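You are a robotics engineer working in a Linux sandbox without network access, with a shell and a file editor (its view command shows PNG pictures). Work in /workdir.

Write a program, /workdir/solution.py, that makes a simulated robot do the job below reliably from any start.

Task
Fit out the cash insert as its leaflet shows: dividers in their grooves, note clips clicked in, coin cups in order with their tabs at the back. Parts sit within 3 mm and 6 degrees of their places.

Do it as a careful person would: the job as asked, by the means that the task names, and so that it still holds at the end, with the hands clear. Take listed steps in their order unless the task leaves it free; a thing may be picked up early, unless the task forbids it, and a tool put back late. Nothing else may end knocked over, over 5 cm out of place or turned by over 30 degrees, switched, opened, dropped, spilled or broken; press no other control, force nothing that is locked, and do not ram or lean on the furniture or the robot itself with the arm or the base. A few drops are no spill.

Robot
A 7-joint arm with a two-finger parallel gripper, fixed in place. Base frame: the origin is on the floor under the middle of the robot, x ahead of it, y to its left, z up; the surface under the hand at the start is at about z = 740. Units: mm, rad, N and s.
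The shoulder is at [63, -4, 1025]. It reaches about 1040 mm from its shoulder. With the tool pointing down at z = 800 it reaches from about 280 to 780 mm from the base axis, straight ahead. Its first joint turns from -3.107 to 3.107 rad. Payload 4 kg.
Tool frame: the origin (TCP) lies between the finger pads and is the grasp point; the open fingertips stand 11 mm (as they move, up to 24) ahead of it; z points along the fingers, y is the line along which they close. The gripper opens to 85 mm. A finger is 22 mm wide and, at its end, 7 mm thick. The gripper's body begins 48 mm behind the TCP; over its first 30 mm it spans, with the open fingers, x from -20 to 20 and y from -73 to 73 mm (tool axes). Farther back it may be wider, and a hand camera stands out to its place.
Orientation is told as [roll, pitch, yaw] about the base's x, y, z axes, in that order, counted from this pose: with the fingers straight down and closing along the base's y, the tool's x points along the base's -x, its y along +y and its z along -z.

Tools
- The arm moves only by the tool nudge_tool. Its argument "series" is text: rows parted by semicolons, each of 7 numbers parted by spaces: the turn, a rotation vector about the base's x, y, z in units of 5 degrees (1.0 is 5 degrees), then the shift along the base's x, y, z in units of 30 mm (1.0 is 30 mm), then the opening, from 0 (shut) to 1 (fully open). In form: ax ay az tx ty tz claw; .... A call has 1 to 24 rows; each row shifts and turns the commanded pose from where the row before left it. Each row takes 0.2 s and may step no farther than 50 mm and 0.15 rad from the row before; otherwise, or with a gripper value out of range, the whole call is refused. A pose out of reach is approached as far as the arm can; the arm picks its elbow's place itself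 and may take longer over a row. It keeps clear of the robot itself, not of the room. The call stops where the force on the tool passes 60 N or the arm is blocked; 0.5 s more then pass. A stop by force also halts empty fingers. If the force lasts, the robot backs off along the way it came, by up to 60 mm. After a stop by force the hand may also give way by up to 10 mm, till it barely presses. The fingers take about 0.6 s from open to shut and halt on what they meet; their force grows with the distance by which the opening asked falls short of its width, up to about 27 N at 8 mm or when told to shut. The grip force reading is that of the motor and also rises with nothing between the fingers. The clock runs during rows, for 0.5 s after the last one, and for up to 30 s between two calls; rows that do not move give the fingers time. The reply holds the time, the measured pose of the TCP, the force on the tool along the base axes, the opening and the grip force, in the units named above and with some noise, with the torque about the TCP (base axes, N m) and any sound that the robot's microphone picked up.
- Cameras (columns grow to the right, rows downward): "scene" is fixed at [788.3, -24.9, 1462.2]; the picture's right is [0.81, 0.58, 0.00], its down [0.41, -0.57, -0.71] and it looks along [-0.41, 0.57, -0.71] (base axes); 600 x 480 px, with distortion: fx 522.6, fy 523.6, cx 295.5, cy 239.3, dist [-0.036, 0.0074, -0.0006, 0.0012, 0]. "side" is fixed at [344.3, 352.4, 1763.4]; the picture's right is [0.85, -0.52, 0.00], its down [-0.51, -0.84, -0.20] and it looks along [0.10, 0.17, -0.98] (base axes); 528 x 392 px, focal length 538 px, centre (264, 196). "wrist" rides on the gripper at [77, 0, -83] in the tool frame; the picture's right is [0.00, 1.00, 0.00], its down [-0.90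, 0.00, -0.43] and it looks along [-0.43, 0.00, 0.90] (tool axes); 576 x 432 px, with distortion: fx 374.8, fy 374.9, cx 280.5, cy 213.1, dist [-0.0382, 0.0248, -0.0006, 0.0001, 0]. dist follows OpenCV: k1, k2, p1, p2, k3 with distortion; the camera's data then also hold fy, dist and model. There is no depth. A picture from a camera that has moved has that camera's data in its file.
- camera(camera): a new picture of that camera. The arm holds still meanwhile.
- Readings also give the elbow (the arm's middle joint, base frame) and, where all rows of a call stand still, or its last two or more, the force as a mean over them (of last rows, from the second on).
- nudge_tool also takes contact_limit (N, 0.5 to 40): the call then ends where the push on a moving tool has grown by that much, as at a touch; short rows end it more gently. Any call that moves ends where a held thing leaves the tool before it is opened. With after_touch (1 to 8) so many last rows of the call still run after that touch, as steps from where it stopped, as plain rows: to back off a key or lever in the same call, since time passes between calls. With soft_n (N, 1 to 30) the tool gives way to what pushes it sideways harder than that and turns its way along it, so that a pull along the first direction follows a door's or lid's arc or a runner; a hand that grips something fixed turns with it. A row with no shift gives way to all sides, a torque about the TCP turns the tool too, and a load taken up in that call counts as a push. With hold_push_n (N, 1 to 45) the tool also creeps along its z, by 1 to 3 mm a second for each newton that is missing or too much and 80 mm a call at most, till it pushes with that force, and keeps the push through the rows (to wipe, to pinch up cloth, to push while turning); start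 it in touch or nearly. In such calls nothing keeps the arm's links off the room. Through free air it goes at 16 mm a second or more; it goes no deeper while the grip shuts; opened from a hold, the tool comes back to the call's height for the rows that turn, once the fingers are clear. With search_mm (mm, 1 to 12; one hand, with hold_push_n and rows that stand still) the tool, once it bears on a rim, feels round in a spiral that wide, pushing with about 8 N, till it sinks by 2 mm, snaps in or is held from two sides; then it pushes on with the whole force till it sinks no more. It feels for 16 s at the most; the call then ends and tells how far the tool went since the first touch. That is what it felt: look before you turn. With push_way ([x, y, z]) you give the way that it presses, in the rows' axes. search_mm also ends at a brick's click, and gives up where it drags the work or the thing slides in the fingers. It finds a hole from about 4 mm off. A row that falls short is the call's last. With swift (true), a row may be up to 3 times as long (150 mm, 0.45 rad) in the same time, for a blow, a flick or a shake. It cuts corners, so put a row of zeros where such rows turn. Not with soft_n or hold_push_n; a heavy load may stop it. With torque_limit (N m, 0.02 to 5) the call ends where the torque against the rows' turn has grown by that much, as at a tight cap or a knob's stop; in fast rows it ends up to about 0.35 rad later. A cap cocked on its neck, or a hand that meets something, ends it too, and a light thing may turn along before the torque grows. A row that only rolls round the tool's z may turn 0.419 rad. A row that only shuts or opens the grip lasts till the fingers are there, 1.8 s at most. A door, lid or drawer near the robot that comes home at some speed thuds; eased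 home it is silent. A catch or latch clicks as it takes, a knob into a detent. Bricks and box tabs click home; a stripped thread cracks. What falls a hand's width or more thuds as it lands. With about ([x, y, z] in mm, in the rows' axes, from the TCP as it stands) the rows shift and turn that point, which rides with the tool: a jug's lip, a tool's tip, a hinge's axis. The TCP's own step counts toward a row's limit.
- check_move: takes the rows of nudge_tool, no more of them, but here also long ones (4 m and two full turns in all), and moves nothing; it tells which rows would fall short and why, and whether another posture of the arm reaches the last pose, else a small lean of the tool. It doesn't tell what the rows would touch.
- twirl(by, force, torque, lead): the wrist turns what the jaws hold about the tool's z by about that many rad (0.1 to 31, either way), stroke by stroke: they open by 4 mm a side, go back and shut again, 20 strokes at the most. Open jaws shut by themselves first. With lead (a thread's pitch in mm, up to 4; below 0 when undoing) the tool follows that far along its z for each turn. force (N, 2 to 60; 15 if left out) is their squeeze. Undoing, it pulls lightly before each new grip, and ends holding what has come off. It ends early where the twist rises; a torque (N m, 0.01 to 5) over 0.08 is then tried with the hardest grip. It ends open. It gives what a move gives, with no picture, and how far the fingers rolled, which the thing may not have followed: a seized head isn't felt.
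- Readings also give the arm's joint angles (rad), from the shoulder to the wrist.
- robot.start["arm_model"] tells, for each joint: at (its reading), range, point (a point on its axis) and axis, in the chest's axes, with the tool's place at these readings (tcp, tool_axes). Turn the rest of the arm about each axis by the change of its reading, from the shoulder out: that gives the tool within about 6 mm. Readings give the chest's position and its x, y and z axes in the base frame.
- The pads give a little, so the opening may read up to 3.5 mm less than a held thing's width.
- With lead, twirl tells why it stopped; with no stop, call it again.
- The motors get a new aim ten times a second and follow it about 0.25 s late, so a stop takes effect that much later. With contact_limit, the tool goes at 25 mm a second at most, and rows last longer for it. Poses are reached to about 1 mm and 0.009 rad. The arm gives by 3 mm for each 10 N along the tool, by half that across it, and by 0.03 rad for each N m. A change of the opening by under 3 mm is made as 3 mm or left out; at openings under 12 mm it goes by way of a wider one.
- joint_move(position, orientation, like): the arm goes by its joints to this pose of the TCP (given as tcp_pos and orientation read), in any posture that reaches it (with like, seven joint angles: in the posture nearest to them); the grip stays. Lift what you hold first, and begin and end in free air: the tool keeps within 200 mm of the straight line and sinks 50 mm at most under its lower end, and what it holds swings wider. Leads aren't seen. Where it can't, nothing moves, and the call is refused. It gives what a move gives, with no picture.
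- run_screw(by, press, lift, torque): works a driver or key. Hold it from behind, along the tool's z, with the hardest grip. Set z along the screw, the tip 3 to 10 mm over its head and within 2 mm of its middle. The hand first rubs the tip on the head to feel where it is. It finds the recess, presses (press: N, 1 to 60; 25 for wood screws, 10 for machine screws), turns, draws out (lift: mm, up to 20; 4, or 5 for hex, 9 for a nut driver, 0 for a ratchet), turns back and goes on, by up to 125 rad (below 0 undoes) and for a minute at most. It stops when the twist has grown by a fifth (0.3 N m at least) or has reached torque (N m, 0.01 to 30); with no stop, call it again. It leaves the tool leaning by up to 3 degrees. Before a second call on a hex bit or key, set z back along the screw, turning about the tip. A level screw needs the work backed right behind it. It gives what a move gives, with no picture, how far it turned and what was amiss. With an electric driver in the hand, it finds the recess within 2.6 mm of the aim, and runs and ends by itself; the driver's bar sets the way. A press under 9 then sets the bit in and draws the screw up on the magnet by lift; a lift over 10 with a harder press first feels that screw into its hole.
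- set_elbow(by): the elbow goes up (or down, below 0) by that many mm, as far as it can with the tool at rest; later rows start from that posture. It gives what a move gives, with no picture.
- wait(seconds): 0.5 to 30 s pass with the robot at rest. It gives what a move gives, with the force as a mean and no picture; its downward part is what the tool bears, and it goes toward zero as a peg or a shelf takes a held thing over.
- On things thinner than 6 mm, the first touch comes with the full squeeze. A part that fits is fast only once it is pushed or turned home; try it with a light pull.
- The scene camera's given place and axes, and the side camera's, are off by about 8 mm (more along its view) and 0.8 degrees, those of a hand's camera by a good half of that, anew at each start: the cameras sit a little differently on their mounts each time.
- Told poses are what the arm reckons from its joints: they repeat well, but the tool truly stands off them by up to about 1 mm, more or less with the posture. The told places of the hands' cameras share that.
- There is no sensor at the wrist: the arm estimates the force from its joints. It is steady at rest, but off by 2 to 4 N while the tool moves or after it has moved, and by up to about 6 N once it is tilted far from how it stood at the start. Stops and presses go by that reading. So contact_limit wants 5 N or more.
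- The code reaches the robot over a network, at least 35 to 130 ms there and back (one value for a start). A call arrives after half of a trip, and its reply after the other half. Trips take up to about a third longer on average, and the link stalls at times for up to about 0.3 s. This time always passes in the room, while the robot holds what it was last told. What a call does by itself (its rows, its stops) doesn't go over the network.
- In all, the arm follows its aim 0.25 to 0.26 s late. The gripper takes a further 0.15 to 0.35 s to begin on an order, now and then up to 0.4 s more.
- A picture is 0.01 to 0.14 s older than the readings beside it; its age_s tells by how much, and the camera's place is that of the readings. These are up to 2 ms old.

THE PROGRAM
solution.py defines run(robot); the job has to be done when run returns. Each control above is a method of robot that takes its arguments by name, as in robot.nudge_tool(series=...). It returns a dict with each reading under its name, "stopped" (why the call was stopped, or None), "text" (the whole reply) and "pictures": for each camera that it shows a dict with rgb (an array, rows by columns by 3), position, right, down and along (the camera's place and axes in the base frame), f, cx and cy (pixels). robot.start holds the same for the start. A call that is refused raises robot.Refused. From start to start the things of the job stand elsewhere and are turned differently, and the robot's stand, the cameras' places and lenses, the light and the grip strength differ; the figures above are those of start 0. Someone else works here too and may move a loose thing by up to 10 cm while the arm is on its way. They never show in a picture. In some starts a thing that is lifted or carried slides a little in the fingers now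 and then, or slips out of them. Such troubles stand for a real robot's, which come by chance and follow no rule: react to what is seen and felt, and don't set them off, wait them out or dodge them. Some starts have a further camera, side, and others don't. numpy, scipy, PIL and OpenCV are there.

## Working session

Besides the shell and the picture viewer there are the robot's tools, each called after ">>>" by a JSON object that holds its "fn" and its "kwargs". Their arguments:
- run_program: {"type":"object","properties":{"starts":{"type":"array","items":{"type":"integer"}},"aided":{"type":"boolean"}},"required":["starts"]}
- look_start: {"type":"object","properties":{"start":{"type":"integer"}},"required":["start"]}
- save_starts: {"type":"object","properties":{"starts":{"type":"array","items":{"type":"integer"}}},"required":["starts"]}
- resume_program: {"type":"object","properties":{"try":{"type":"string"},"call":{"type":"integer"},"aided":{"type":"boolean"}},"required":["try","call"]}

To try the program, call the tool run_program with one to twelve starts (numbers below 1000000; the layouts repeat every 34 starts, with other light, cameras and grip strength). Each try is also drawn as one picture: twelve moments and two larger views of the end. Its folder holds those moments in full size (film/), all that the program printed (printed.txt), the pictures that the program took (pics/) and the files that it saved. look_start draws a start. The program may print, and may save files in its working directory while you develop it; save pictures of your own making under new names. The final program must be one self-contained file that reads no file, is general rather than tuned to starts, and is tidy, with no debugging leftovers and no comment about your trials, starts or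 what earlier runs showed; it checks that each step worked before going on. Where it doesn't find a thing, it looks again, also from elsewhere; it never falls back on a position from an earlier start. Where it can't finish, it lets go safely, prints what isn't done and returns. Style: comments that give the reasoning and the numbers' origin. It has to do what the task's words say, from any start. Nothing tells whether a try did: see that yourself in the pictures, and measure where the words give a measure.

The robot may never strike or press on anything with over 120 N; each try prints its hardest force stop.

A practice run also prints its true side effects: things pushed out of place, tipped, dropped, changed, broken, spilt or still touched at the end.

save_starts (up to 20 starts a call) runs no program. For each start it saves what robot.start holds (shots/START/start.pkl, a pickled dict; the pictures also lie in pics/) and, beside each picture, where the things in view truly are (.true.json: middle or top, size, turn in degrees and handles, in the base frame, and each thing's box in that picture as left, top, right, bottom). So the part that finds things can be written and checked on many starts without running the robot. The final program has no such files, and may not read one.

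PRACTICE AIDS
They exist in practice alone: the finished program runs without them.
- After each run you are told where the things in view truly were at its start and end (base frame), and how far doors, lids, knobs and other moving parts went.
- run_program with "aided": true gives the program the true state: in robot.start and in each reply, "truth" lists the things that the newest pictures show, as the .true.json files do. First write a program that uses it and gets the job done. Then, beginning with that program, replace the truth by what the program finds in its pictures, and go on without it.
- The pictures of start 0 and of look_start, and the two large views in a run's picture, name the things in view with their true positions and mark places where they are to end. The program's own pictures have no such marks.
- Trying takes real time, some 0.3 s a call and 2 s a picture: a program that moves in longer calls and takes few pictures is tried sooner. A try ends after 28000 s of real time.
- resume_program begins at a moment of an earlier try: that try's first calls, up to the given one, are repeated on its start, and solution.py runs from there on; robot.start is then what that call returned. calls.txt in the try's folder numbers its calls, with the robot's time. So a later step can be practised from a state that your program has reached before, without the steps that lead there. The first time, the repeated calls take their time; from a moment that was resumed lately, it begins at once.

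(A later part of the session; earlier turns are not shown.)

```bash
cd /workdir; cat src/g_job.py
```

```text
# ---------------------------------------------------------------- the job

class Planner:
    """Chooses how a part is taken, and where to."""

    def __init__(self, world):
        self.world, self.arm = world, world.arm
        self.failed = []        # poses of the tool at which a grasp came to nothing

    def effort(self, tool):
        """How awkward a pose of the tool is: tilted, turned round, or one that failed before."""
        tilt = np.arccos(-tool[2, 2])
        if tilt > 1.05 or not (self.arm.reaches(tool) and self.arm.reaches(raised(tool, 80))):
            return np.inf
        failures = sum(apart(tool, F)[0] < 12 and abs(tool[:3, 1] @ F[:3, 1]) > 0.9
                       and tool[:3, 2] @ F[:3, 2] > 0.98 for F in self.failed)
        return tilt ** 2 + 0.1 * abs(self.arm.spin(tool)) + failures

    def room(self, points, scene):
        """How far each point stays from the bench and the things of the scene."""
        return np.min([points[:, 2] - self.world.bench]
                      + [shape.distance(apply(inv(T), points)) for shape, T in scene], axis=0)

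    def best_move(self, part, T, slots):
        """The least awkward move from T to one of the slots with room for the hand at both ends."""
        insert, scene, options = self.world.insert, self.world.known(), []
        for rank, pinch in enumerate(part.pinches):
            for start, lean, side in product(T @ part.symmetries, pinch.leans, (0, np.pi)):
                G = pinch.grasp(lean, side)
                # The camera is best on the upper side of the hand, and behind the part.
                effort = 0.4 * rank ** 0.5 + 0.1 * (lean < 0) + 0.03 * side + self.effort(start @ G)
                options += [(effort + self.effort(insert @ slot @ G), Move(start, pinch, G, slot))
                            for slot in slots if effort < np.inf]
        for effort, move in sorted(options, key=lambda option: option[0]):
            points, ends = apply(move.grasp, move.pinch.hand), (move.start, insert @ move.slot)
            if effort < np.inf and part.shape.distance(points).min() > 0.5 and all(
                    self.room(apply(end, points), scene).min() > 0.5 for end in ends):
                return move
        return None

    def plan(self, part, T):
        """The first move of the way home with the fewest stops at stages, or None."""
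        slots, others = [part.slot], self.world.stages(part)
        while slots:
            move = self.best_move(part, T, slots)
            if move is not None:
                return move
            onward = [self.best_move(part, self.world.insert @ stage, slots) for stage in others]
            slots = [stage for stage, move in zip(others, onward) if move]
            others = [stage for stage, move in zip(others, onward) if not move]
        return None

    def poke(self, point):
        """A pose of the shut hand with the lower edge of its leaning tips at point."""
        turns = [hand(self.arm.outward(point), lean) for lean in LEANS if lean > 0]
        return min((pose(R, point - R @ (-11, 0, fingertip(0))) for R in turns), key=self.effort)

    def way_out(self, part, T):
        """The level direction in which a part has most room."""
        points, scene = apply(T, part.shape.points) + 5 * Z, self.world.known()
        return max((turn([0, 0, k * np.pi / 6]) @ X for k in range(12)), key=lambda way: sum(
            np.minimum(self.room(points + by * way, scene), 15).sum() for by in (10, 20, 30)))


class Job:
    def __init__(self, robot, parts):
        self.arm = Arm(robot)
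        self.world = World(self.arm, parts)
        self.planner = Planner(self.world)
        self.drags_left = 3     # a drag may take a tray along, so there must not be many

    def holding(self, pinch):
        """The pads give, so the opening may read up to 3.5 mm under the part's width."""
        return max(1.2, pinch.width - 4) < self.arm.width < pinch.width + 3

    def approach(self, part, T):
        """Goes over the part with open fingers and looks again; gives the move, or None."""
        arm, world = self.arm, self.world
        for _ in range(3):
            move = self.planner.plan(part, T)
            if move is None:
                log('NO PLAN')  #D
                return None
            T, over = move.start, withdrawn(move.start @ move.grasp, 45)
            log('  plan', part.pinches.index(move.pinch), 'home' if move.slot is part.slot else show(move.slot), 'tilts', np.arccos(-np.array([over[2, 2], (world.insert @ move.slot @ move.grasp)[2, 2]])))  #D
            height = world.bench + 150 if apart(arm.tool, over)[0] > 70 else 0
            if not arm.travel(over, height, opening=move.pinch.opening):
                self.planner.failed.append(T @ move.grasp)
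                return None
            seen, share = fit([arm.look()], part.shape, T, (4, 4, 0.1, 2e-3, 2e-3, 0.04),
                              world.fixed(), reaches=(14, 6, 3, 2, 2), frame=pose(t=T[:3, 3]))
            log('  approach', show(seen), round(share, 2), (inv(T) @ seen)[:3, 3], true_part(None, part, seen))  #D
            if share < 0.25:
                self.planner.failed.append(T @ move.grasp)
                return None
            # Two looks have to agree, as someone may be moving the part.
            distance, angle = apart(T, seen)
            if distance < 2.5 and angle < 0.08:
                return move._replace(start=seen)
            T = seen
        return None

    def pick(self, part, T):
        """Takes the part seen at T; gives the grip, or None."""
        arm, move = self.arm, self.approach(part, T)
        if move is None:
            return None
        goal, arm.heard = move.start @ move.grasp, ''
        arm.move(withdrawn(goal, 35), rest=0)
        arm.move(goal, step=8, contact_limit=10, rest=0)
        if apart(arm.tool, goal)[0] < 3:
            if move.pinch.depth < 3:
                # Heights aren't seen well enough for so thin an edge: the tips feel for the floor.
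                arm.move(rest=5, hold_push_n=7)
                arm.move(opening=0, rest=3, hold_push_n=7)
                goal[2, 3] = arm.tool[2, 3]
            else:
                arm.move(opening=0)
            if self.holding(move.pinch):
                # The jaws draw the part to their middle and line it up with their faces;
                # the rest of the arm's miss remains.
                miss = inv(goal) @ arm.tool
                miss = nudge(np.r_[miss[:3, 3], turn_vector(miss[:3, :3])] * (1, 0, 1, 0, 1, 0))
                return Grip(part, move, inv(move.grasp @ miss), arm.tool, arm.look())
        self.planner.failed.append(goal)
        self.let_go(move.pinch.opening)
        return None

    def let_go(self, opening):
        self.arm.move(opening=opening)
        self.arm.move(withdrawn(self.arm.tool, 30), step=10, rest=0)
        self.arm.rise(50, rest=0)

    def aim(self, grip, x=0, y=0, z=0):
        """The tool's pose that holds the part this far off its slot."""
        return self.world.insert @ shifted(grip.slot, grip.aside + (x, y, z)) @ inv(grip.held)

    def carry(self, grip):
        """Lifts the part and takes it over its slot; tells if it is still held."""
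        arm, goal = self.arm, self.aim(grip)
        corners = apply(grip.held, grip.part.shape.corners)
        # A part that has to be turned upright may swing down by its whole length.
        hang = (np.linalg.norm(corners, axis=1).max() if arm.tool[2, :3] @ goal[2, :3] < 0.98
                else -(corners @ goal[2, :3]).min())
        # Nothing on the way stands higher than 58 mm; the rest is room for a slide.
        height = self.world.bench + 58 + hang + 2 * grip.pinch.depth
        arm.move(withdrawn(arm.tool, 25), step=8, rest=0)
        if self.holding(grip.pinch):
            arm.rise(max(0, height - arm.tool[2, 3]), step=20, rest=0)
        if self.holding(grip.pinch):
            arm.travel(raised(goal, height - goal[2, 3]), height, step=35)
        return self.holding(grip.pinch)

    def lower(self, goal, step=4, limit=10):
        """Goes toward goal until something is touched; gives how far above goal that is."""
        self.arm.move(goal, step=step, contact_limit=limit, rest=0)
        return self.arm.tool[2, 3] - goal[2, 3]

    def hover(self, grip):
        """Holds the part just over its slot, with a last look at both."""
        arm, world, part = self.arm, self.world, grip.part
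        for look in range(4):
            view = arm.look()
            grip.update(arm.tool, view)
            # Over the rail few of the insert's edges show; in doubt the whole is looked at.
            followed = world.follow_insert([view], [(part.shape, arm.tool @ grip.held)])
            if not followed and look == 0 and grip.slot is part.slot:
                arm.rise(50)
                world.refind_insert()
                arm.travel(self.aim(grip, z=part.hover + 25), world.bench + 150)
            elif apart(arm.tool, self.aim(grip, z=part.hover))[0] > 12:
                self.lower(self.aim(grip, z=part.hover), step=8)
                arm.move()
            else:
                break

    def seat_divider(self, grip):
        # The grooves leave only 0.65 mm at each end, so the ends go in one by one, each with
        # the room of both. First, 2 mm clear of the rail, it is set on the ribs beside the
        # grooves, 26.3 mm over the floor: that levels it and tells how far it has slid.
        self.arm.move(self.aim(grip, 4.5, -2, grip.part.hover - 8), rest=0)
        slide = self.lower(self.aim(grip, 4.5, -2, 26.3 - 8)) - 8
        grip.held = grip.held @ pose(t=(0, 0, -slide))
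        log('  slide', round(slide, 1), true_part(None, grip.part, self.arm.tool @ grip.held))  #D
        self.arm.move(self.aim(grip, 4.5, -2, 29.5), self.aim(grip, 0, -2, 29.5), step=3, rest=0)
        for y, z in ((0.6, 29.5), (0.6, 21), (0, 19)):
            if self.lower(self.aim(grip, 0, y, z)) > 3:
                return False
        return self.lower(self.aim(grip, z=-10)) < 13.5

    def seat_clip(self, grip):
        arm = self.arm
        arm.move(self.aim(grip, z=15), rest=0)
        # The peg slides in freely but for its last 2 mm.
        if self.lower(self.aim(grip), step=2, limit=7) > 4.5:
            arm.move(rest=3, hold_push_n=18, search_mm=4, push_way=[0, 0, -1])
            log('  search', arm.now.get('the tool went since the first touch'))  #D
        # The click takes 14 to 20 N, for which the arm and the pads give by some 12 mm.
        for force in (20, 27):
            if 'snap' not in arm.heard:
                self.lower(raised(arm.tool, -30), step=2, limit=force)
        if arm.now['wrist_force'][2] > 8:
            arm.rise(0.5 * arm.now['wrist_force'][2], step=4)
        return 'snap' in arm.heard or self.held_home(grip)

    def seat_cup(self, grip):
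        # Its bay leaves 1.3 mm at each end. Hanging from its tab, a cup swings to the back
        # if at all, so it is aimed to the front by half of that.
        self.arm.move(self.aim(grip, 0, -0.6, 38), rest=0)
        self.lower(self.aim(grip, 0, -0.6, -4))
        return self.held_home(grip)

    def held_home(self, grip):
        """A part that meets a wall tips in the fingers with hardly any force, so it's looked at."""
        grip.update(self.arm.tool, self.arm.look())
        return self.world.is_home(grip.part, self.arm.tool @ grip.held)

    def set_down(self, grip):
        """Sets the part on a stage. One on its end comes down clear of its wall, then up to it."""
        clear = -8 * unit(grip.slot[:2, 1]) if grip.slot[2, 1] > 0.9 else (0, 0)
        self.arm.move(self.aim(grip, *clear, grip.part.hover - 4), rest=0)
        self.lower(self.aim(grip, *clear, 4), step=6)
        self.lower(self.aim(grip, z=4))
        self.lower(self.aim(grip, z=-4), step=2, limit=7)
        return True

    def place(self, grip):
        """Puts the held part into its slot, or as far in as it goes."""
        arm, part = self.arm, grip.part
        seats = {Divider: self.seat_divider, Clip: self.seat_clip, Cup: self.seat_cup}
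        seat = seats[type(part)] if grip.slot is part.slot else self.set_down
        # What is seen may be off by a millimetre, so each new attempt is aimed a little aside.
        for attempt, aside in enumerate([(0, 0), (0, -1), (0, 1), (0.7, -0.5), (-0.7, -0.5)]):
            grip.aside[:2] = aside
            if attempt:
                log('  BLOCKED', show(inv(self.world.home(part)) @ arm.tool @ grip.held))  #D
                arm.rise(self.aim(grip, z=part.hover + 8)[2, 3] - arm.tool[2, 3], step=8)
            self.hover(grip)
            if not self.holding(grip.pinch) or seat(grip):
                break

    def poke(self, point, force):
        """Presses on a point with the shut fingertips, as a thumb would; tells if they met it."""
        touch = self.planner.poke(point)
        return (self.arm.travel(raised(touch, 45), self.world.bench + 140, opening=0)
                and self.lower(raised(touch, 15), step=8) < 3
                and self.lower(raised(touch, -30), step=2, limit=force) > 10)

    def drag(self, part, T):
        """Draws a part that the fingers can't get round toward open space."""
        log('DRAG')  #D
        self.drags_left -= 1
        if self.poke(apply(T, part.pinches[0].frame[:3, 3]), 6):
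            goal = shifted(self.arm.tool, 30 * self.planner.way_out(part, T))
            self.arm.move(goal, step=4, hold_push_n=8, push_way=[0, 0, -1])
        self.arm.rise(60, step=20)

    def secure(self, part):
        """A clip in its socket that hasn't clicked is pressed; tells if the part is still home."""
        for force in (24, 30, 36):
            if isinstance(part, Clip) and 'snap' not in self.arm.heard:
                log('  PRESS')  #D
                self.poke(apply(self.world.home(part), (0, 1, part.shape.high[2])), force)
                self.arm.rise(60, step=20)
                if not self.world.inspect(part):
                    return False
        return True

    def transfer(self, part, T):
        """One try with the part at T; gives the pose it was let go at, and if that is its slot."""
        grip = self.pick(part, T)
        if grip is None:
            log('MISSED')  #D
            return T, False
        dev_drop(self, grip)  #D
        carried = self.carry(grip)
        if carried:
            self.place(grip)
        else:  #D
            log('DROPPED')  #D
        left = self.arm.tool @ grip.held
        self.let_go(grip.pinch.opening)
        return left, carried and grip.slot is part.slot and self.world.inspect(part)

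    def install(self, part):
        """Brings a part home, taking it up again from wherever a try leaves it."""
        world, guesses, misses = self.world, [], 0
        self.arm.heard = ''
        for attempt in range(12):
            log('==' if not attempt else 'AGAIN', part.name)  #D
            T = world.trace(part, part.middle(guesses[0]), guesses) if guesses else None
            if (T is not None and world.next_waiting(part) and not world.in_insert(part, T)
                    and self.planner.plan(part, T) is None):
                # Its like may be what is in the way, so they are taken first.
                log('LATER')  #D
                world.waiting.append((part, T))
                T = None
            if T is None:
                T = world.find(part)
            if T is None:
                return
            left, home = T, world.is_home(part, T)
            if not home:
                if self.planner.plan(part, T):
                    left, home = self.transfer(part, T)
                elif self.drags_left:
                    self.drag(part, T)
                else:
                    world.waiting.append((part, T))
                    return
            if home and self.secure(part):
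                world.seated.append(part)
                return
            # After some misses in a row it starts afresh, lest it keep going after the wrong thing.
            misses = (misses + 1) % 5 if left is T else 1
            guesses = [left, T] if misses else []

    def work(self):
        world = self.world
        world.find_insert()
        world.survey()
        for _ in range(2):
            for part in world.parts:
                if part not in world.seated:
                    self.install(part)
            world.inspect_all()
            if len(world.seated) == len(world.parts):
                break

    def stand_down(self):
        """Sets down whatever the fingers hold, and takes the hand clear."""
        arm = self.arm
        if arm.opening == 0 and arm.width > 1.2:
            self.lower(raised(arm.tool, self.world.bench - arm.tool[2, 3]), step=8, limit=7)
            self.let_go(min(85, arm.width + 12))
        arm.rise(max(0, self.world.bench + 200 - arm.tool[2, 3]))


def run(robot):
    parts = [kind(number) for kind, count in ((Divider, 3), (Clip, 4), (Cup, 5))
             for number in range(count)]
    job = Job(robot, parts)
    try:
        job.work()
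    except Exception as reason:     # whatever the reason, nothing is to stay in the hand
        log(traceback.format_exc())  #D
        print('Stopped:', reason)
        job.stand_down()
    missing = [part.name for part in parts if part not in job.world.seated]
    print('Not in place: ' + ', '.join(missing) if missing else 'The insert is fitted out.')
```

```bash
cd /workdir; cat src/f_world.py src/e_parts.py src/z_dev.py
```

```text
# ---------------------------------------------------------------- what is where

class Unfinished(Exception):
    """The job can't go on."""


class World:
    """Finds the insert and the parts with the wrist camera, and keeps track of them."""

    def __init__(self, arm, parts):
        self.arm, self.parts = arm, parts
        self.bench = 740.0      # the stated height; the calibration makes it exact
        self.insert = None
        self.rack = []          # (shape, pose) of the clips' tray, if it has been seen
        self.seated = []        # parts that are home
        self.waiting = []       # (part, pose) of parts that were seen in their trays

    def home(self, part):
        return self.insert @ part.slot

    def fixed(self, but=None):
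        """The insert and what is already in it."""
        return [(INSERT, self.insert)] + [(part.shape, self.home(part))
                                          for part in self.seated if part is not but]

    def known(self):
        return self.fixed() + self.rack + [(part.shape, T) for part, T in self.waiting]

    def stages(self, part):
        """Where a part can be put down to be taken anew, in the insert's frame."""
        if isinstance(part, Clip):
            return [inv(self.insert) @ T @ stage for _, T in self.rack for stage in part.stages]
        return part.stages

    def look_from(self, goal):
        if self.arm.twisted:
            self.arm.unwind()
        self.arm.travel(goal, self.bench + 150)
        return self.arm.look()

    def look_round(self, point, distance):
        """Two pictures of a place, from its left and its right, for its depth.

        They look inward at a slant, so that a cup's tab stands out. Where that is out of reach
        one of them looks outward: between two such, the wrist would turn over.
        """
        arm = self.arm
        arm.opening = 85
        first = arm.viewpoint(point, distance, 0, 0.1, 0.3)
        lean = 0.1 if first[2, 0] < 0.25 else 0.7
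        return [self.look_from(T) for T in (first, arm.viewpoint(point, distance, 0, lean, -0.3))]

    def spot_insert(self, view, centre, radius, count):
        """The likeliest poses of the insert in one picture, each with its share of edges."""
        found = search_lines(view, INSERT, RAIL - 5, np.r_[centre[:2], self.bench], radius, count)
        # Its outline is nearly square: only its inner walls tell which side is the back.
        quarters = [pose(turn([0, 0, k * np.pi / 2])) for k in range(4)]
        fits = [best_fit([view], INSERT, T @ quarters, (20, 20, 10, 0.01, 0.01, 0.1),
                         ground=BENCH, reaches=(14, 8, 4, 2, 2)) for T, _ in found]
        return [(T, share * view.shows(apply(T, INSERT.points)).mean()) for T, share in fits]

    def likely_places(self):
        """Where the fixed cameras see something like the insert; then all round the hand."""
        start = self.arm.robot.start
        hand_at = np.array(start['tcp_pos'])
        guesses = [guess for name, picture in start['pictures'].items() if name != 'wrist'
                   for guess in self.spot_insert(View(picture), hand_at, 700, 4)]
        places = [T[:2, 3] for T, _ in sorted(guesses, key=lambda guess: -guess[1])
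                  if 350 < np.linalg.norm(T[:2, 3]) < 850][:3]
        places += [550 * unit((turn(angle * Z) @ hand_at)[:2]) for angle in (0, 0.5, -0.5, 1, -1)]
        return [np.r_[place, self.bench] for place in places]

    def find_insert(self):
        """Finds the insert, and with it the wrist camera's mount and colour balance."""
        arm, places = self.arm, self.likely_places()
        for place in places:
            view = self.look_from(arm.viewpoint(place, 450))
            T, share = surest(self.spot_insert(view, place, 350, 3))
            log('spot', place, round(share, 2))  #D
            if share < 0.5:
                continue
            T = level(T, self.bench)
            middle = apply(T, INSERT.middle)
            views = [view, self.look_from(arm.viewpoint(middle, 300, 1.2, 0.1)),
                     *self.look_round(middle, 240),
                     self.look_from(arm.viewpoint(middle, 300, -1.2, 0.1))]
            mount, T = calibrate(views, T)
            shares = [fit([view], INSERT, T, [1e-4] * 6, ground=BENCH, reaches=[2])[1]
                      for view in views]
            log('calib', mount[:3, 3], np.degrees(turn_vector(mount[:3, :3])), show(T), np.array(shares))  #D
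            log('aside', np.array([view.off_centre(arm.width) for view in views]))  #D
            if np.mean(shares) > 0.6:
                rail = apply(T, [[(x, y, RAIL) for x in range(-130, 130, 3) for y in (104, 122)]])
                seen = [view.colours(rail)[0] for view in views]
                arm.gain = DARK / np.median(np.vstack(seen), axis=0)
                # The arm's own error of up to 1 mm gets into the mount. That matters only along
                # the line on which the jaws centre a part, and there the fingers show it.
                aside = np.median([view.off_centre(arm.width) for view in views])
                arm.mount = mount @ pose(t=-aside * X)
                self.insert, self.bench = T, T[2, 3]
                save(mount=arm.mount, gain=arm.gain, insert=self.insert)  #D
                return
        raise Unfinished('the insert was not found')

    def follow_insert(self, views, others=()):
        """Keeps the insert's pose up to date; tells if it is still about where it was."""
        T, share = fit(views, INSERT, self.insert, (3, 3, 0.3, 1e-3, 1e-3, 0.015),
                       self.fixed()[1:] + list(others), BENCH, (10, 4, 2, 2))
        log('  insert', round(share, 2), (inv(self.insert) @ T)[:3, 3])  #D
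        if share > 0.45:
            self.insert = T
        return share > 0.45

    def refind_insert(self):
        """Looks at the whole insert again, which someone may have moved."""
        place = self.insert[:3, 3]
        for roll in (0, 0.2, -0.2):
            view = self.look_from(self.arm.viewpoint(place, 430, roll=roll))
            near = fit([view], INSERT, self.insert, (10, 10, 0.3, 1e-3, 1e-3, 0.05),
                       self.fixed()[1:], BENCH, (14, 8, 4, 2, 2))
            T, share = surest([near] + self.spot_insert(view, place, 350, 3))
            log('  REFIND', round(near[1], 2), round(share, 2), show(inv(self.insert) @ T))  #D
            if share > 0.4:
                self.insert = level(T, self.bench)
                self.follow_insert([view])
                return
        raise Unfinished('the insert was lost from sight')

    def beside_insert(self, by, beyond):
        """A place on the bench, to the right of the insert and beyond it as the robot sees it."""
        place = self.insert[:3, 3]
        return place + turn([0, 0, self.arm.outward(place)]) @ (by, beyond, 0)

    def survey(self, beyond=0):
        """Looks for waiting parts on both sides of the insert, at each place in two pictures."""
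        self.arm.opening = 85
        views = [self.look_from(self.arm.viewpoint(self.beside_insert(by, beyond), 430))
                 for by in (-350, -170, 170, 350)]
        kinds = {part.kind: part for part in self.parts if part not in self.seated}
        self.waiting = [(part, T) for part in kinds.values()
                        for T in self.sight(part, views, self.insert[:3, 3], 560)]
        # The nearest go first, so that none is carried over the others.
        self.waiting.sort(key=lambda item: apart(item[1], self.insert)[0])
        # The tray only matters as a thing in the hand's way. Its clips stand 40 mm apart.
        clips = [level(T, self.bench) for part, T in self.waiting if isinstance(part, Clip)]
        starts = [T @ pose(t=(x, 0, 0)) for T in clips[:1] for x in (-60, -20, 20, 60)]
        T, share = best_fit(views, RACK, starts, (3, 3, 0.1, 1e-3, 1e-3, 0.02), self.fixed(), BENCH)
        log('  rack', round(share, 2), clips and show(T))  #D
        if share > 0.4:
            self.rack = [(RACK, T)]
        log('SURVEY' if self.seated else 'survey', [part.kind[:3] for part, T in self.waiting])  #D

    def sight(self, part, views, centre, radius):
        """Poses of parts of this kind that stand as in their tray, the surest first."""
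        found, centre = [], np.r_[centre[:2], self.bench]
        for paint in part.paints:
            maps = [view.unexplained(paint, self.fixed())[0] for view in views]
            for T, score in search_colour(views, maps, part.body, *part.standing, centre, radius,
                                          3 * part.alike + 1):
                T, share = best_fit(views, part.shape, T @ part.twins,
                                    (4, 6, 0.1, 1e-3, 1e-3, 0.06), self.fixed())
                log('  sight', part.kind, show(T), round(score, 2), round(share, 2))  #D
                if share > part.sure and share + score > part.likely:
                    found.append((share + score, T))
        # None stands in the insert, whose front wall looks like a divider's edge. One that shares
        # its place with a surer one is the same, like a clip turned about its roller.
        taken = [(INSERT, self.insert)]
        for _, T in sorted(found, key=lambda item: -item[0]):
            points = apply(T, part.shape.points)
            if all(np.mean(shape.distance(apply(inv(F), points)) < 3) < 0.1 for shape, F in taken):
                taken.append((part.shape, T))
        loose = part.alike - sum(other.kind == part.kind for other in self.seated)
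        return [T for _, T in taken[1:1 + loose]]

    def trace(self, part, place, guesses=(), distances=(280, 240)):
        """The pose of a part that lies near place, as guessed or in whatever way; or None.

        In doubt it looks again from nearer, straight at what seemed most like the part.
        """
        for distance in distances:
            place = np.r_[place[:2], self.bench]
            views = self.look_round(place + 20 * Z, distance)
            views.append(self.look_from(self.arm.viewpoint(place + 20 * Z, distance, 0.9, 0.2)))
            note('trace', part=part.name, place=place, fixed=[p.name for p in self.seated], insert=self.insert, guesses=guesses, waiting=[(p.name, T) for p, T in self.waiting], rack=[T for _, T in self.rack])  #D
            T, sure = lying_pose(views, part, self.known(), place, guesses)
            if sure:
                return T
            place = part.middle(T)
        return None

    def next_waiting(self, part):
        return next((item for item in self.waiting if item[0].kind == part.kind), None)

    def find(self, part):
        """The pose of a loose part of this kind, or None."""
        for beyond in (0, 60, -60):
            if beyond:
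                self.survey(beyond)
            while item := self.next_waiting(part):
                self.waiting = [other for other in self.waiting if other is not item]
                place = part.middle(item[1])
                found = self.sight(part, self.look_round(place, 260), place, 150)
                T = (min(found, key=lambda F: apart(F, item[1])[0]) if found
                     else self.trace(part, place, [item[1]]))
                if T is not None:
                    self.waiting = [other for other in self.waiting if apart(other[1], T)[0] > 25]
                    return T
                log('NOT SEEN')  #D
        # None stands in its tray, so the bench is searched closely, piece by piece.
        log('SWEEP')  #D
        for beyond, by in product((60, -100), (0, 200, -200, 380, -380)):
            T = self.trace(part, self.beside_insert(by, beyond), distances=[280])
            if T is not None:
                return T
        return None

    def in_insert(self, part, T):
        place = apply(inv(self.insert), part.middle(T))
        return (np.abs(place[:2]) < INSERT.high[:2]).all()

    def is_home(self, part, T):
        """Within the 3 mm and 6 degrees allowed. Heights are seen less well, but a part that
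        isn't down lies higher by 8 mm at least."""
        x, y, z = part.middle(T) - part.middle(self.home(part))
        angle = min(apart(self.home(part), F)[1] for F in T @ part.symmetries)
        return np.hypot(x, y) < 3 and abs(z) < 5 and angle < 0.1

    def seen_home(self, part, views):
        # A cup looks much the same with its tab at the front, so it is fitted both ways round.
        starts = self.home(part) @ part.twins if isinstance(part, Cup) else [self.home(part)]
        T, share = best_fit(views, part.shape, starts, (2, 2, 3, 0.05, 0.03, 0.03),
                            self.fixed(but=part), DARK)
        log('  home?', part.name, round(share, 2), show(inv(self.home(part)) @ T), true_part(self, part, T))  #D
        return share > 0.35 and self.is_home(part, T)

    def inspect(self, part):
        """Looks closely whether the part is in its slot; in doubt, the insert is found anew."""
        for again in (False, True):
            if again:
                self.refind_insert()
            views = self.look_round(part.middle(self.home(part)), 240)
            followed = self.follow_insert(views, [(part.shape, self.home(part))])
            if (followed or again) and self.seen_home(part, views):
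                return True
        return False

    def inspect_all(self):
        """Looks whether the seated parts are all still home; a doubtful one gets a close look."""
        views = self.look_round(apply(self.insert, INSERT.middle), 360)
        self.follow_insert(views)
        for part in [part for part in self.seated if not self.seen_home(part, views)]:
            self.seated.remove(part)
            if self.inspect(part):
                self.seated.append(part)


def lying_pose(views, part, scene, place, guesses):
    """Fits the part from each pose whose outline suits the views, and else from the guesses.

    Gives the best pose, and whether it is sure.
    """
    middle, rng = pose(t=part.shape.middle), np.random.default_rng(0)
    spread = (3, 3, 3, 0.1, 0.1, 0.1)

    def attempt(T, score):
        T, share = fit(views, part.shape, T, spread, scene, frame=T @ middle)
        # Nothing lies in the bench or hovers over it. A cup's outline is much the same upside
        # down; in doubt it is taken to be upright.
        lowest = apply(T, part.shape.corners)[:, 2].min() - place[2]
        amiss = 0.05 * max(0, -2 - lowest, lowest - 58)
        return share + score - amiss + 0.08 * T[2, 2] * isinstance(part, Cup), T, score, share

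    outlines = Tumble(views, part.paints[0], part.outline, scene, place).poses(30)
    tried = [attempt(T, score) for T, score in outlines]
    for size in (2, 2, 1, 1):
        # A fit may stick at the wrong side of a thin wall, so the best are shaken and fitted anew.
        for _, T, score, _ in sorted(tried, key=lambda item: -item[0])[:8]:
            shake = nudge(size * rng.normal(size=6) * (1.5, 1.5, 1.5, 0.06, 0.06, 0.06))
            tried.append(attempt(T @ middle @ shake @ inv(middle), score))
    merit, T, score, share = max(tried, key=lambda item: item[0])
    log('TRACE', round(merit, 2), round(score, 2), show(T), true_part(None, part, T))  #D
    # Share and score each go up to 1; a thing that merely has the colour gets some 0.35 of each.
    # Free to turn any way, a shape meets more edges by chance than a standing one.
    if merit > 1.1 or merit > 0.8 and score > 0.15 and share > part.sure + 0.13:
        return T, True
    guess, share = best_fit(views, part.shape, guesses, spread, scene)
    log('  guess', round(share, 2), guesses and true_part(None, part, guess))  #D
    return (guess, True) if share > 0.5 else (T, False)


# ---------------------------------------------------------------- the parts

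FLIP = pose(turn([0, 0, np.pi]))
LEANS = [sign * twentieths / 20 for twentieths in range(2, 20) for sign in (1, -1)]


class Pinch:
    """A way to hold a part: the fingers come from the side of up and close along across.

    They cover the point at, where the part is width wide, and their tips reach depth past it.
    """

    def __init__(self, at, depth, width, opening, across=X, up=Z, most_lean=1):
        self.frame = pose(np.transpose([across, np.cross(up, across), up]), at)
        self.depth, self.width, self.opening = depth, width, opening
        self.hand = hand_points(width, opening)
        self.leans = [lean for lean in LEANS if abs(lean) <= most_lean]

    def grasp(self, lean, side):
        """The tool's pose on the part, with the camera behind it (side 0) or before it (pi)."""
        R = hand(side, lean)
        # A leaning finger, 22 mm wide, reaches lower with one corner of its tip.
        tips = (0, np.cos(side) * self.depth * np.tan(lean), 11 * abs(np.sin(lean)) - self.depth)
        return self.frame @ pose(R, tips - R[:, 2] * fingertip(self.width))


class Part:
    """One part and its slot, which is its pose in the insert's frame when it is home.

    standing is its pose over the bench in its tray, with the heights at which it shows best.
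    The first pinch is the usual one; the others are for a part that has fallen. If none of
    them takes it home at once, it is put at one of its stages and taken anew from there.
    """

    alike = 1               # how many parts look the same
    sure = 0.25             # the share of its edges that have to show
    likely = 0.78           # the least sum of that share and the score of its colour
    twins = [np.eye(4)]     # poses that a coarse search can't tell apart
    symmetries = [np.eye(4)]
    stages = []

    def middle(self, T):
        return apply(T, self.shape.middle)


def on_end(foot, way):
    """The two poses of a divider that stands on its end and leans toward way."""
    lean = turn(0.06 * np.cross(Z, way))     # with much more, its foot would slip
    turns = [lean @ np.transpose([face, Z, np.cross(face, Z)]) for face in (way, -way)]
    return [pose(R, (*foot, FLOOR) - R @ (0, -67.5, 25)) for R in turns]


class Divider(Part):
    kind, alike = 'divider', 3
    sure, likely = 0.6, 0.95    # any pale straight edge, such as the leaflet's, explains half of it
    shape = body = outline = DIVIDER
    paints = [paleness, ridges]
    standing = pose(t=(0, 0, TRAY_FLOOR)), [53]
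    twins = [pose(t=(0, y, 0)) for y in (0, -14, 14)]
    symmetries = [np.eye(4), FLIP]
    # By its faces, and deep, so that it has far to go before it slides out.
    # One that lies flat can only be taken by its long edges, with the tips about level.
    pinches = [Pinch((0, 0, 26), 22, 3, 20), Pinch((0, 0, 24), 22, 3, 20, up=-Z)] + [
        Pinch((0, y, 25), depth, 50, 62, Z, up, most_lean)
        for depth, most_lean in ((8, 1), (2.5, 0.1)) for y in (0, -25, 25) for up in (X, -X)]
    # It is laid across the walls of the coin bays, where the fingers have room beneath it. From
    # there it is stood on its end, some 2 mm off the rail, the cross wall or a side wall.
    stages = [pose(turn([0, side * np.pi / 2, 0]), (x - 25 * side, -81.4, 35))
              for side in (-1, 1) for x in (0, -53.2, 53.2)]
    stages += sum([on_end((x, y), way) for y, way in ((96.1, Y), (-33.8, -Y))
                   for x in (-102, 102, -33.25, 33.25)]
                  + [on_end((129.7 * side, 30), side * X) for side in (-1, 1)], [])
    hover = 85          # clear of the rail however far it has slid

    def __init__(self, number):
        self.name, self.slot = f'divider {number + 1}', pose(t=(GROOVES[number], 31.4, FLOOR))


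class Clip(Part):
    kind, alike = 'clip', 4
    shape = body = outline = CLIP
    paints = [orangeness]
    standing = pose(turn([0.055, 0, 0]), (0, 0, 38.8)), [54, 10]
    # By the sides of its head: in the tray the heads stand only 16 mm apart. Else by the head's
    # front and back, above the wires; upside down by its peg; lying on its side by its roller.
    pinches = [Pinch((0, 0, 9), 6, 24, 28), Pinch((0, 0, 14), 3, 20, 28, Y),
               Pinch((0, 0, -4), 3, 7.2, 14, Y, -Z)]
    pinches += [Pinch((4 * side, -78.3, -25.5), 4, 7, 14, turn([0.3, 0, 0]) @ Z, side * X)
                for side in (-1, 1)]
    # Its stages are on its tray, between the holders that the dividers have left. There it can
    # rest on its peg and roller, or on its side. One that is upside down is let go a third of
    # a turn from upright, and rolls onto its side.
    stages = [pose(turn([0, 0, k * np.pi / 2]) @ turn([0, roll, 0]) @ turn([-0.26, 0, 0]),
                   (*place, TRAY_FLOOR + height))
              for k, place in enumerate([(24, 107), (-35, 107), (24, 97), (35, 107)])
              for roll, height in ((0, 9), (1.57, 12), (-1.57, 12), (2.15, 26), (-2.15, 26))]
    hover = 18          # its peg, 8 mm long, is then 10 mm over the rail

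    def __init__(self, number):
        self.name, self.slot = f'note clip {number + 1}', pose(t=(SOCKETS[number], 113.2, RAIL))


class Cup(Part):
    outline = CUP_BODY
    standing = pose(t=(0, 0, TRAY_FLOOR)), [33, 50]
    twins = [np.eye(4), FLIP]
    # By the edges of its tab, above its neighbours' rims; else by the tab's faces, or its body.
    pinches = [Pinch((0, 32.5, 38), 6, 34, 43), Pinch((0, 33.9, 40), 6, 3, 14, Y)] + [
        Pinch((0, 0, 15 + 9 * up), 6, width, width + 11, across, up * Z)
        for up in (1, -1) for width, across in ((72, Y), (49, X))]
    hover = 42
    HUES = {'yellow': (79, 1.0), 'green': (165, 0.35), 'blue': (-113, 0.42), 'red': (33, 0.68)}

    def __init__(self, number):
        colour = list(CUP_COLOURS)[number]
        self.name = self.kind = f'{colour} coin cup'
        self.slot = pose(t=(BAYS[number], -81.4, FLOOR))
        # Held round its body, it is let go a little over its bay, either way round.
        # One that is upside down is first laid there on its side.
        lying = [pose(turn([0, side * np.pi / 2, 0]), (-25 * side, 0, 25)) for side in (-1, 1)]
        self.stages = [raised(self.slot @ T, by) for T in self.twins + lying for by in (8, 20)]
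        self.shape = cup_shape(CUP_COLOURS[colour])
        # Inside, the white cup is no brighter than the tray; only its rim stands out.
        self.paints, self.body = (([hue_of(*self.HUES[colour])], CUP_BODY) if colour in self.HUES
                                  else ([paleness, ridges], self.shape))


# A part at the pose start is taken with this pinch and grasp, and brought to slot.
Move = namedtuple('Move', 'start pinch grasp slot')


class Grip:
    """A part in the fingers on its way to slot; held is its pose in the tool frame.

    A part that slides goes about straight down, and tips about the line along which the fingers
    close. Its edges are noted in a picture taken at the grasp, and looked for again in later ones.
    """

    SLIDES = np.array([(0, 0, z) for z in np.arange(-4, 8.1, 0.5)] + [
        (0, slant * z, z) for z in range(-5, -21, -1) for slant in np.linspace(-0.25, 0.25, 5)])
    TIPS = np.radians(np.arange(-25, 25.1, 0.5))

    def __init__(self, part, move, held, tool, view):
        self.part, self.pinch, self.slot = part, move.pinch, move.slot
        self.held = self.first = held
        self.aside = np.zeros(3)
        pads = (0, 0, fingertip(self.pinch.width) - self.pinch.depth / 2)
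        self.pivot = pose((held @ self.pinch.frame)[:3, :3], pads)
        points = view.surface(part.shape, tool @ held)
        lines = sample(lines_of(view.image), view.project(points))
        keep = np.argsort(-np.abs(lines))[:1500]
        self.points, self.lines = apply(inv(tool @ held), points[keep]), lines[keep]

    def slid(self, by, tip):
        return self.pivot @ nudge([*by, tip, 0, 0]) @ inv(self.pivot) @ self.first

    def update(self, tool, view):
        if isinstance(self.part, Divider):
            return      # too little shows of a plain sheet; its slide is felt instead
        lines, slides = lines_of(view.image), self.SLIDES[:, None] @ (tool @ self.pivot)[:3, :3].T
        tipped = [apply(tool @ self.slid((0, 0, 0), tip), self.points) for tip in self.TIPS]
        scores = np.real([sample(lines, view.project(points + slides)) @ self.lines.conj()
                          for points in tipped]) / (np.sum(np.abs(self.lines) ** 2) + 1)
        # Shadows move too, so a slide has to fit clearly better than none. A rise with a tip
        # looks much like a drop, but is less likely.
        rise, tip = self.SLIDES[:, 2], np.abs(self.TIPS[:, None])
        scores += 0.08 * np.exp(-(rise / 4) ** 2 - (tip / 0.07) ** 2)
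        scores -= 0.015 * np.maximum(rise - 1.5, 0) + 0.1 * tip
        i, j = np.unravel_index(scores.argmax(), scores.shape)
        self.held = self.slid(self.SLIDES[j], self.TIPS[i])
        log('  in hand', -self.SLIDES[j, 2], round(np.degrees(self.TIPS[i]), 1), round(scores.max(), 2), round(scores[50, 8], 2), true_part(None, self.part, tool @ self.held))  #D


# ---- development wrapper
import pickle, time, traceback, warnings; warnings.simplefilter("ignore")
np.set_printoptions(suppress=True, linewidth=220, precision=2, legacy='1.25')
_LOG = None; _REC = []; _SAVED = {}
_NAMES = ('spare cash insert', 'note divider', 'note clip', 'coin cup')
def log(*a): print(' '.join(' '.join(str(x) for x in a).replace('array', '').split(' ')).replace('    ', ' '), file=_LOG, flush=True)
def note(tag, **k): _SAVED.setdefault(tag, []).append(dict(k, n=len(_REC) - 1))
def save(**k): _SAVED.update(k)
def show(T): return '%s %s' % (T[:3, 3].round(1), Rotation.from_matrix(T[:3, :3]).as_euler('xyz', degrees=True).round(1))
def true_part(job, part, T):
    tr = [t for t in _REC[-1][2].get('truth', []) if t['name'] in _NAMES and t['name'].split()[-1] in part.name]
    if not tr: return ''
    m = apply(T, part.shape.middle); t = min(tr, key=lambda t: np.linalg.norm(m - t['centre']))
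    return 'TRUE %s tilt %s z %s' % (((t['centre'] - m) @ T[:3, :3]).round(1), t['tilt'], t['centre'][2])
true_in_hand = true_part
DROP = 0.0
_rng = None
DROPS = 1; EARLY = 0.25; ONLY = ''; KINDS = 'divider clip cup'
_dropped = {}
def dev_drop(job, grip):
    global _rng
    world = job.world
    if _rng is None: _rng = np.random.default_rng(int(abs(world.insert[0, 3] * 1000)))
    part, arm = grip.part, job.arm
    if _dropped.get(part.name, 0) >= DROPS or not any(k in part.name for k in KINDS.split()): return
    if ONLY and part.name[-1] not in ONLY: return
    _dropped[part.name] = _dropped.get(part.name, 0) + 1
    if _rng.random() >= DROP: return
    w = grip.pinch.width
    if _rng.random() < EARLY:
        h = _rng.uniform(25, 70); arm.rise(h, step=8, rest=0); arm.rise(15, step=8, opening=w + 5); what = 'early %.0f' % h
    else:
        f = _rng.uniform(0.05, 1); T = world.home(part)
        over = raised(T, world.bench + 58 + 2 * grip.pinch.depth - part.shape.low[2] - T[2, 3]) @ inv(grip.held)
        arm.rise(over[2, 3] - arm.tool[2, 3], step=20); A = arm.tool.copy()
        n = int(max(apart(A, over)[0] / 35, apart(A, over)[1] / 0.14)) + 1; k = int(f * n)
        d = np.r_[turn_vector(over[:3, :3] @ A[:3, :3].T) / np.radians(5), (over - A)[:3, 3] / 30] / n
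        rows = [np.r_[d, 0 if i < k - 1 else (w + 6) / 85] for i in range(min(n, k + 3, 22))] + [np.r_[np.zeros(6), (w + 6) / 85]] * 2
        arm.now = job.arm.robot.nudge_tool(series='; '.join(' '.join('%.4f' % v for v in r) for r in rows)); what = 'carry %.2f' % f
    arm.move(opening=w + 6, rest=2)
    log('LETFALL', what)
class _Proxy:
    def __init__(s, r): s.r = r; s.start = r.start; s.Refused = r.Refused; s.n = 0; _REC.append(('start', {}, r.start))
    def __getattr__(s, name):
        def call(**k):
            s.n += 1
            try: out = getattr(s.r, name)(**k)
            except s.Refused as e:
                log('   REFUSED', name, e); _REC.append((name, k, None)); raise
            keep = dict(out)
            if name != 'camera': keep.pop('pictures', None)
            _REC.append((name, k, keep))
            if name != 'camera':
                o = {a: b for a, b in k.items() if a != 'series'}
                log('   #%d t%.0f' % (s.n, out['clock']), out['tcp_pos'], 'F', out['wrist_force'], 'w', out['grip_width'], out['grip_force'], o or '', (out['stopped'] or '')[:230], out.get('heard', ''))
            else: log('   #%d pic' % s.n)
            return out
        return call
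_run = run
SKIP = ''
_install = Job.install
Job.install = lambda job, part: None if any(k in part.name for k in SKIP.split()) else _install(job, part)
def run(robot):
    global _LOG
    _LOG = open('log.txt', 'w'); t0 = time.process_time()
    try: _run(_Proxy(robot))
    except Exception:
        log(traceback.format_exc()); print(traceback.format_exc()[-600:])
    finally:
        log('cpu', time.process_time() - t0)
        if type(robot).__name__ != 'Replay': pickle.dump((_REC, _SAVED), open('log.pkl', 'wb'))
```

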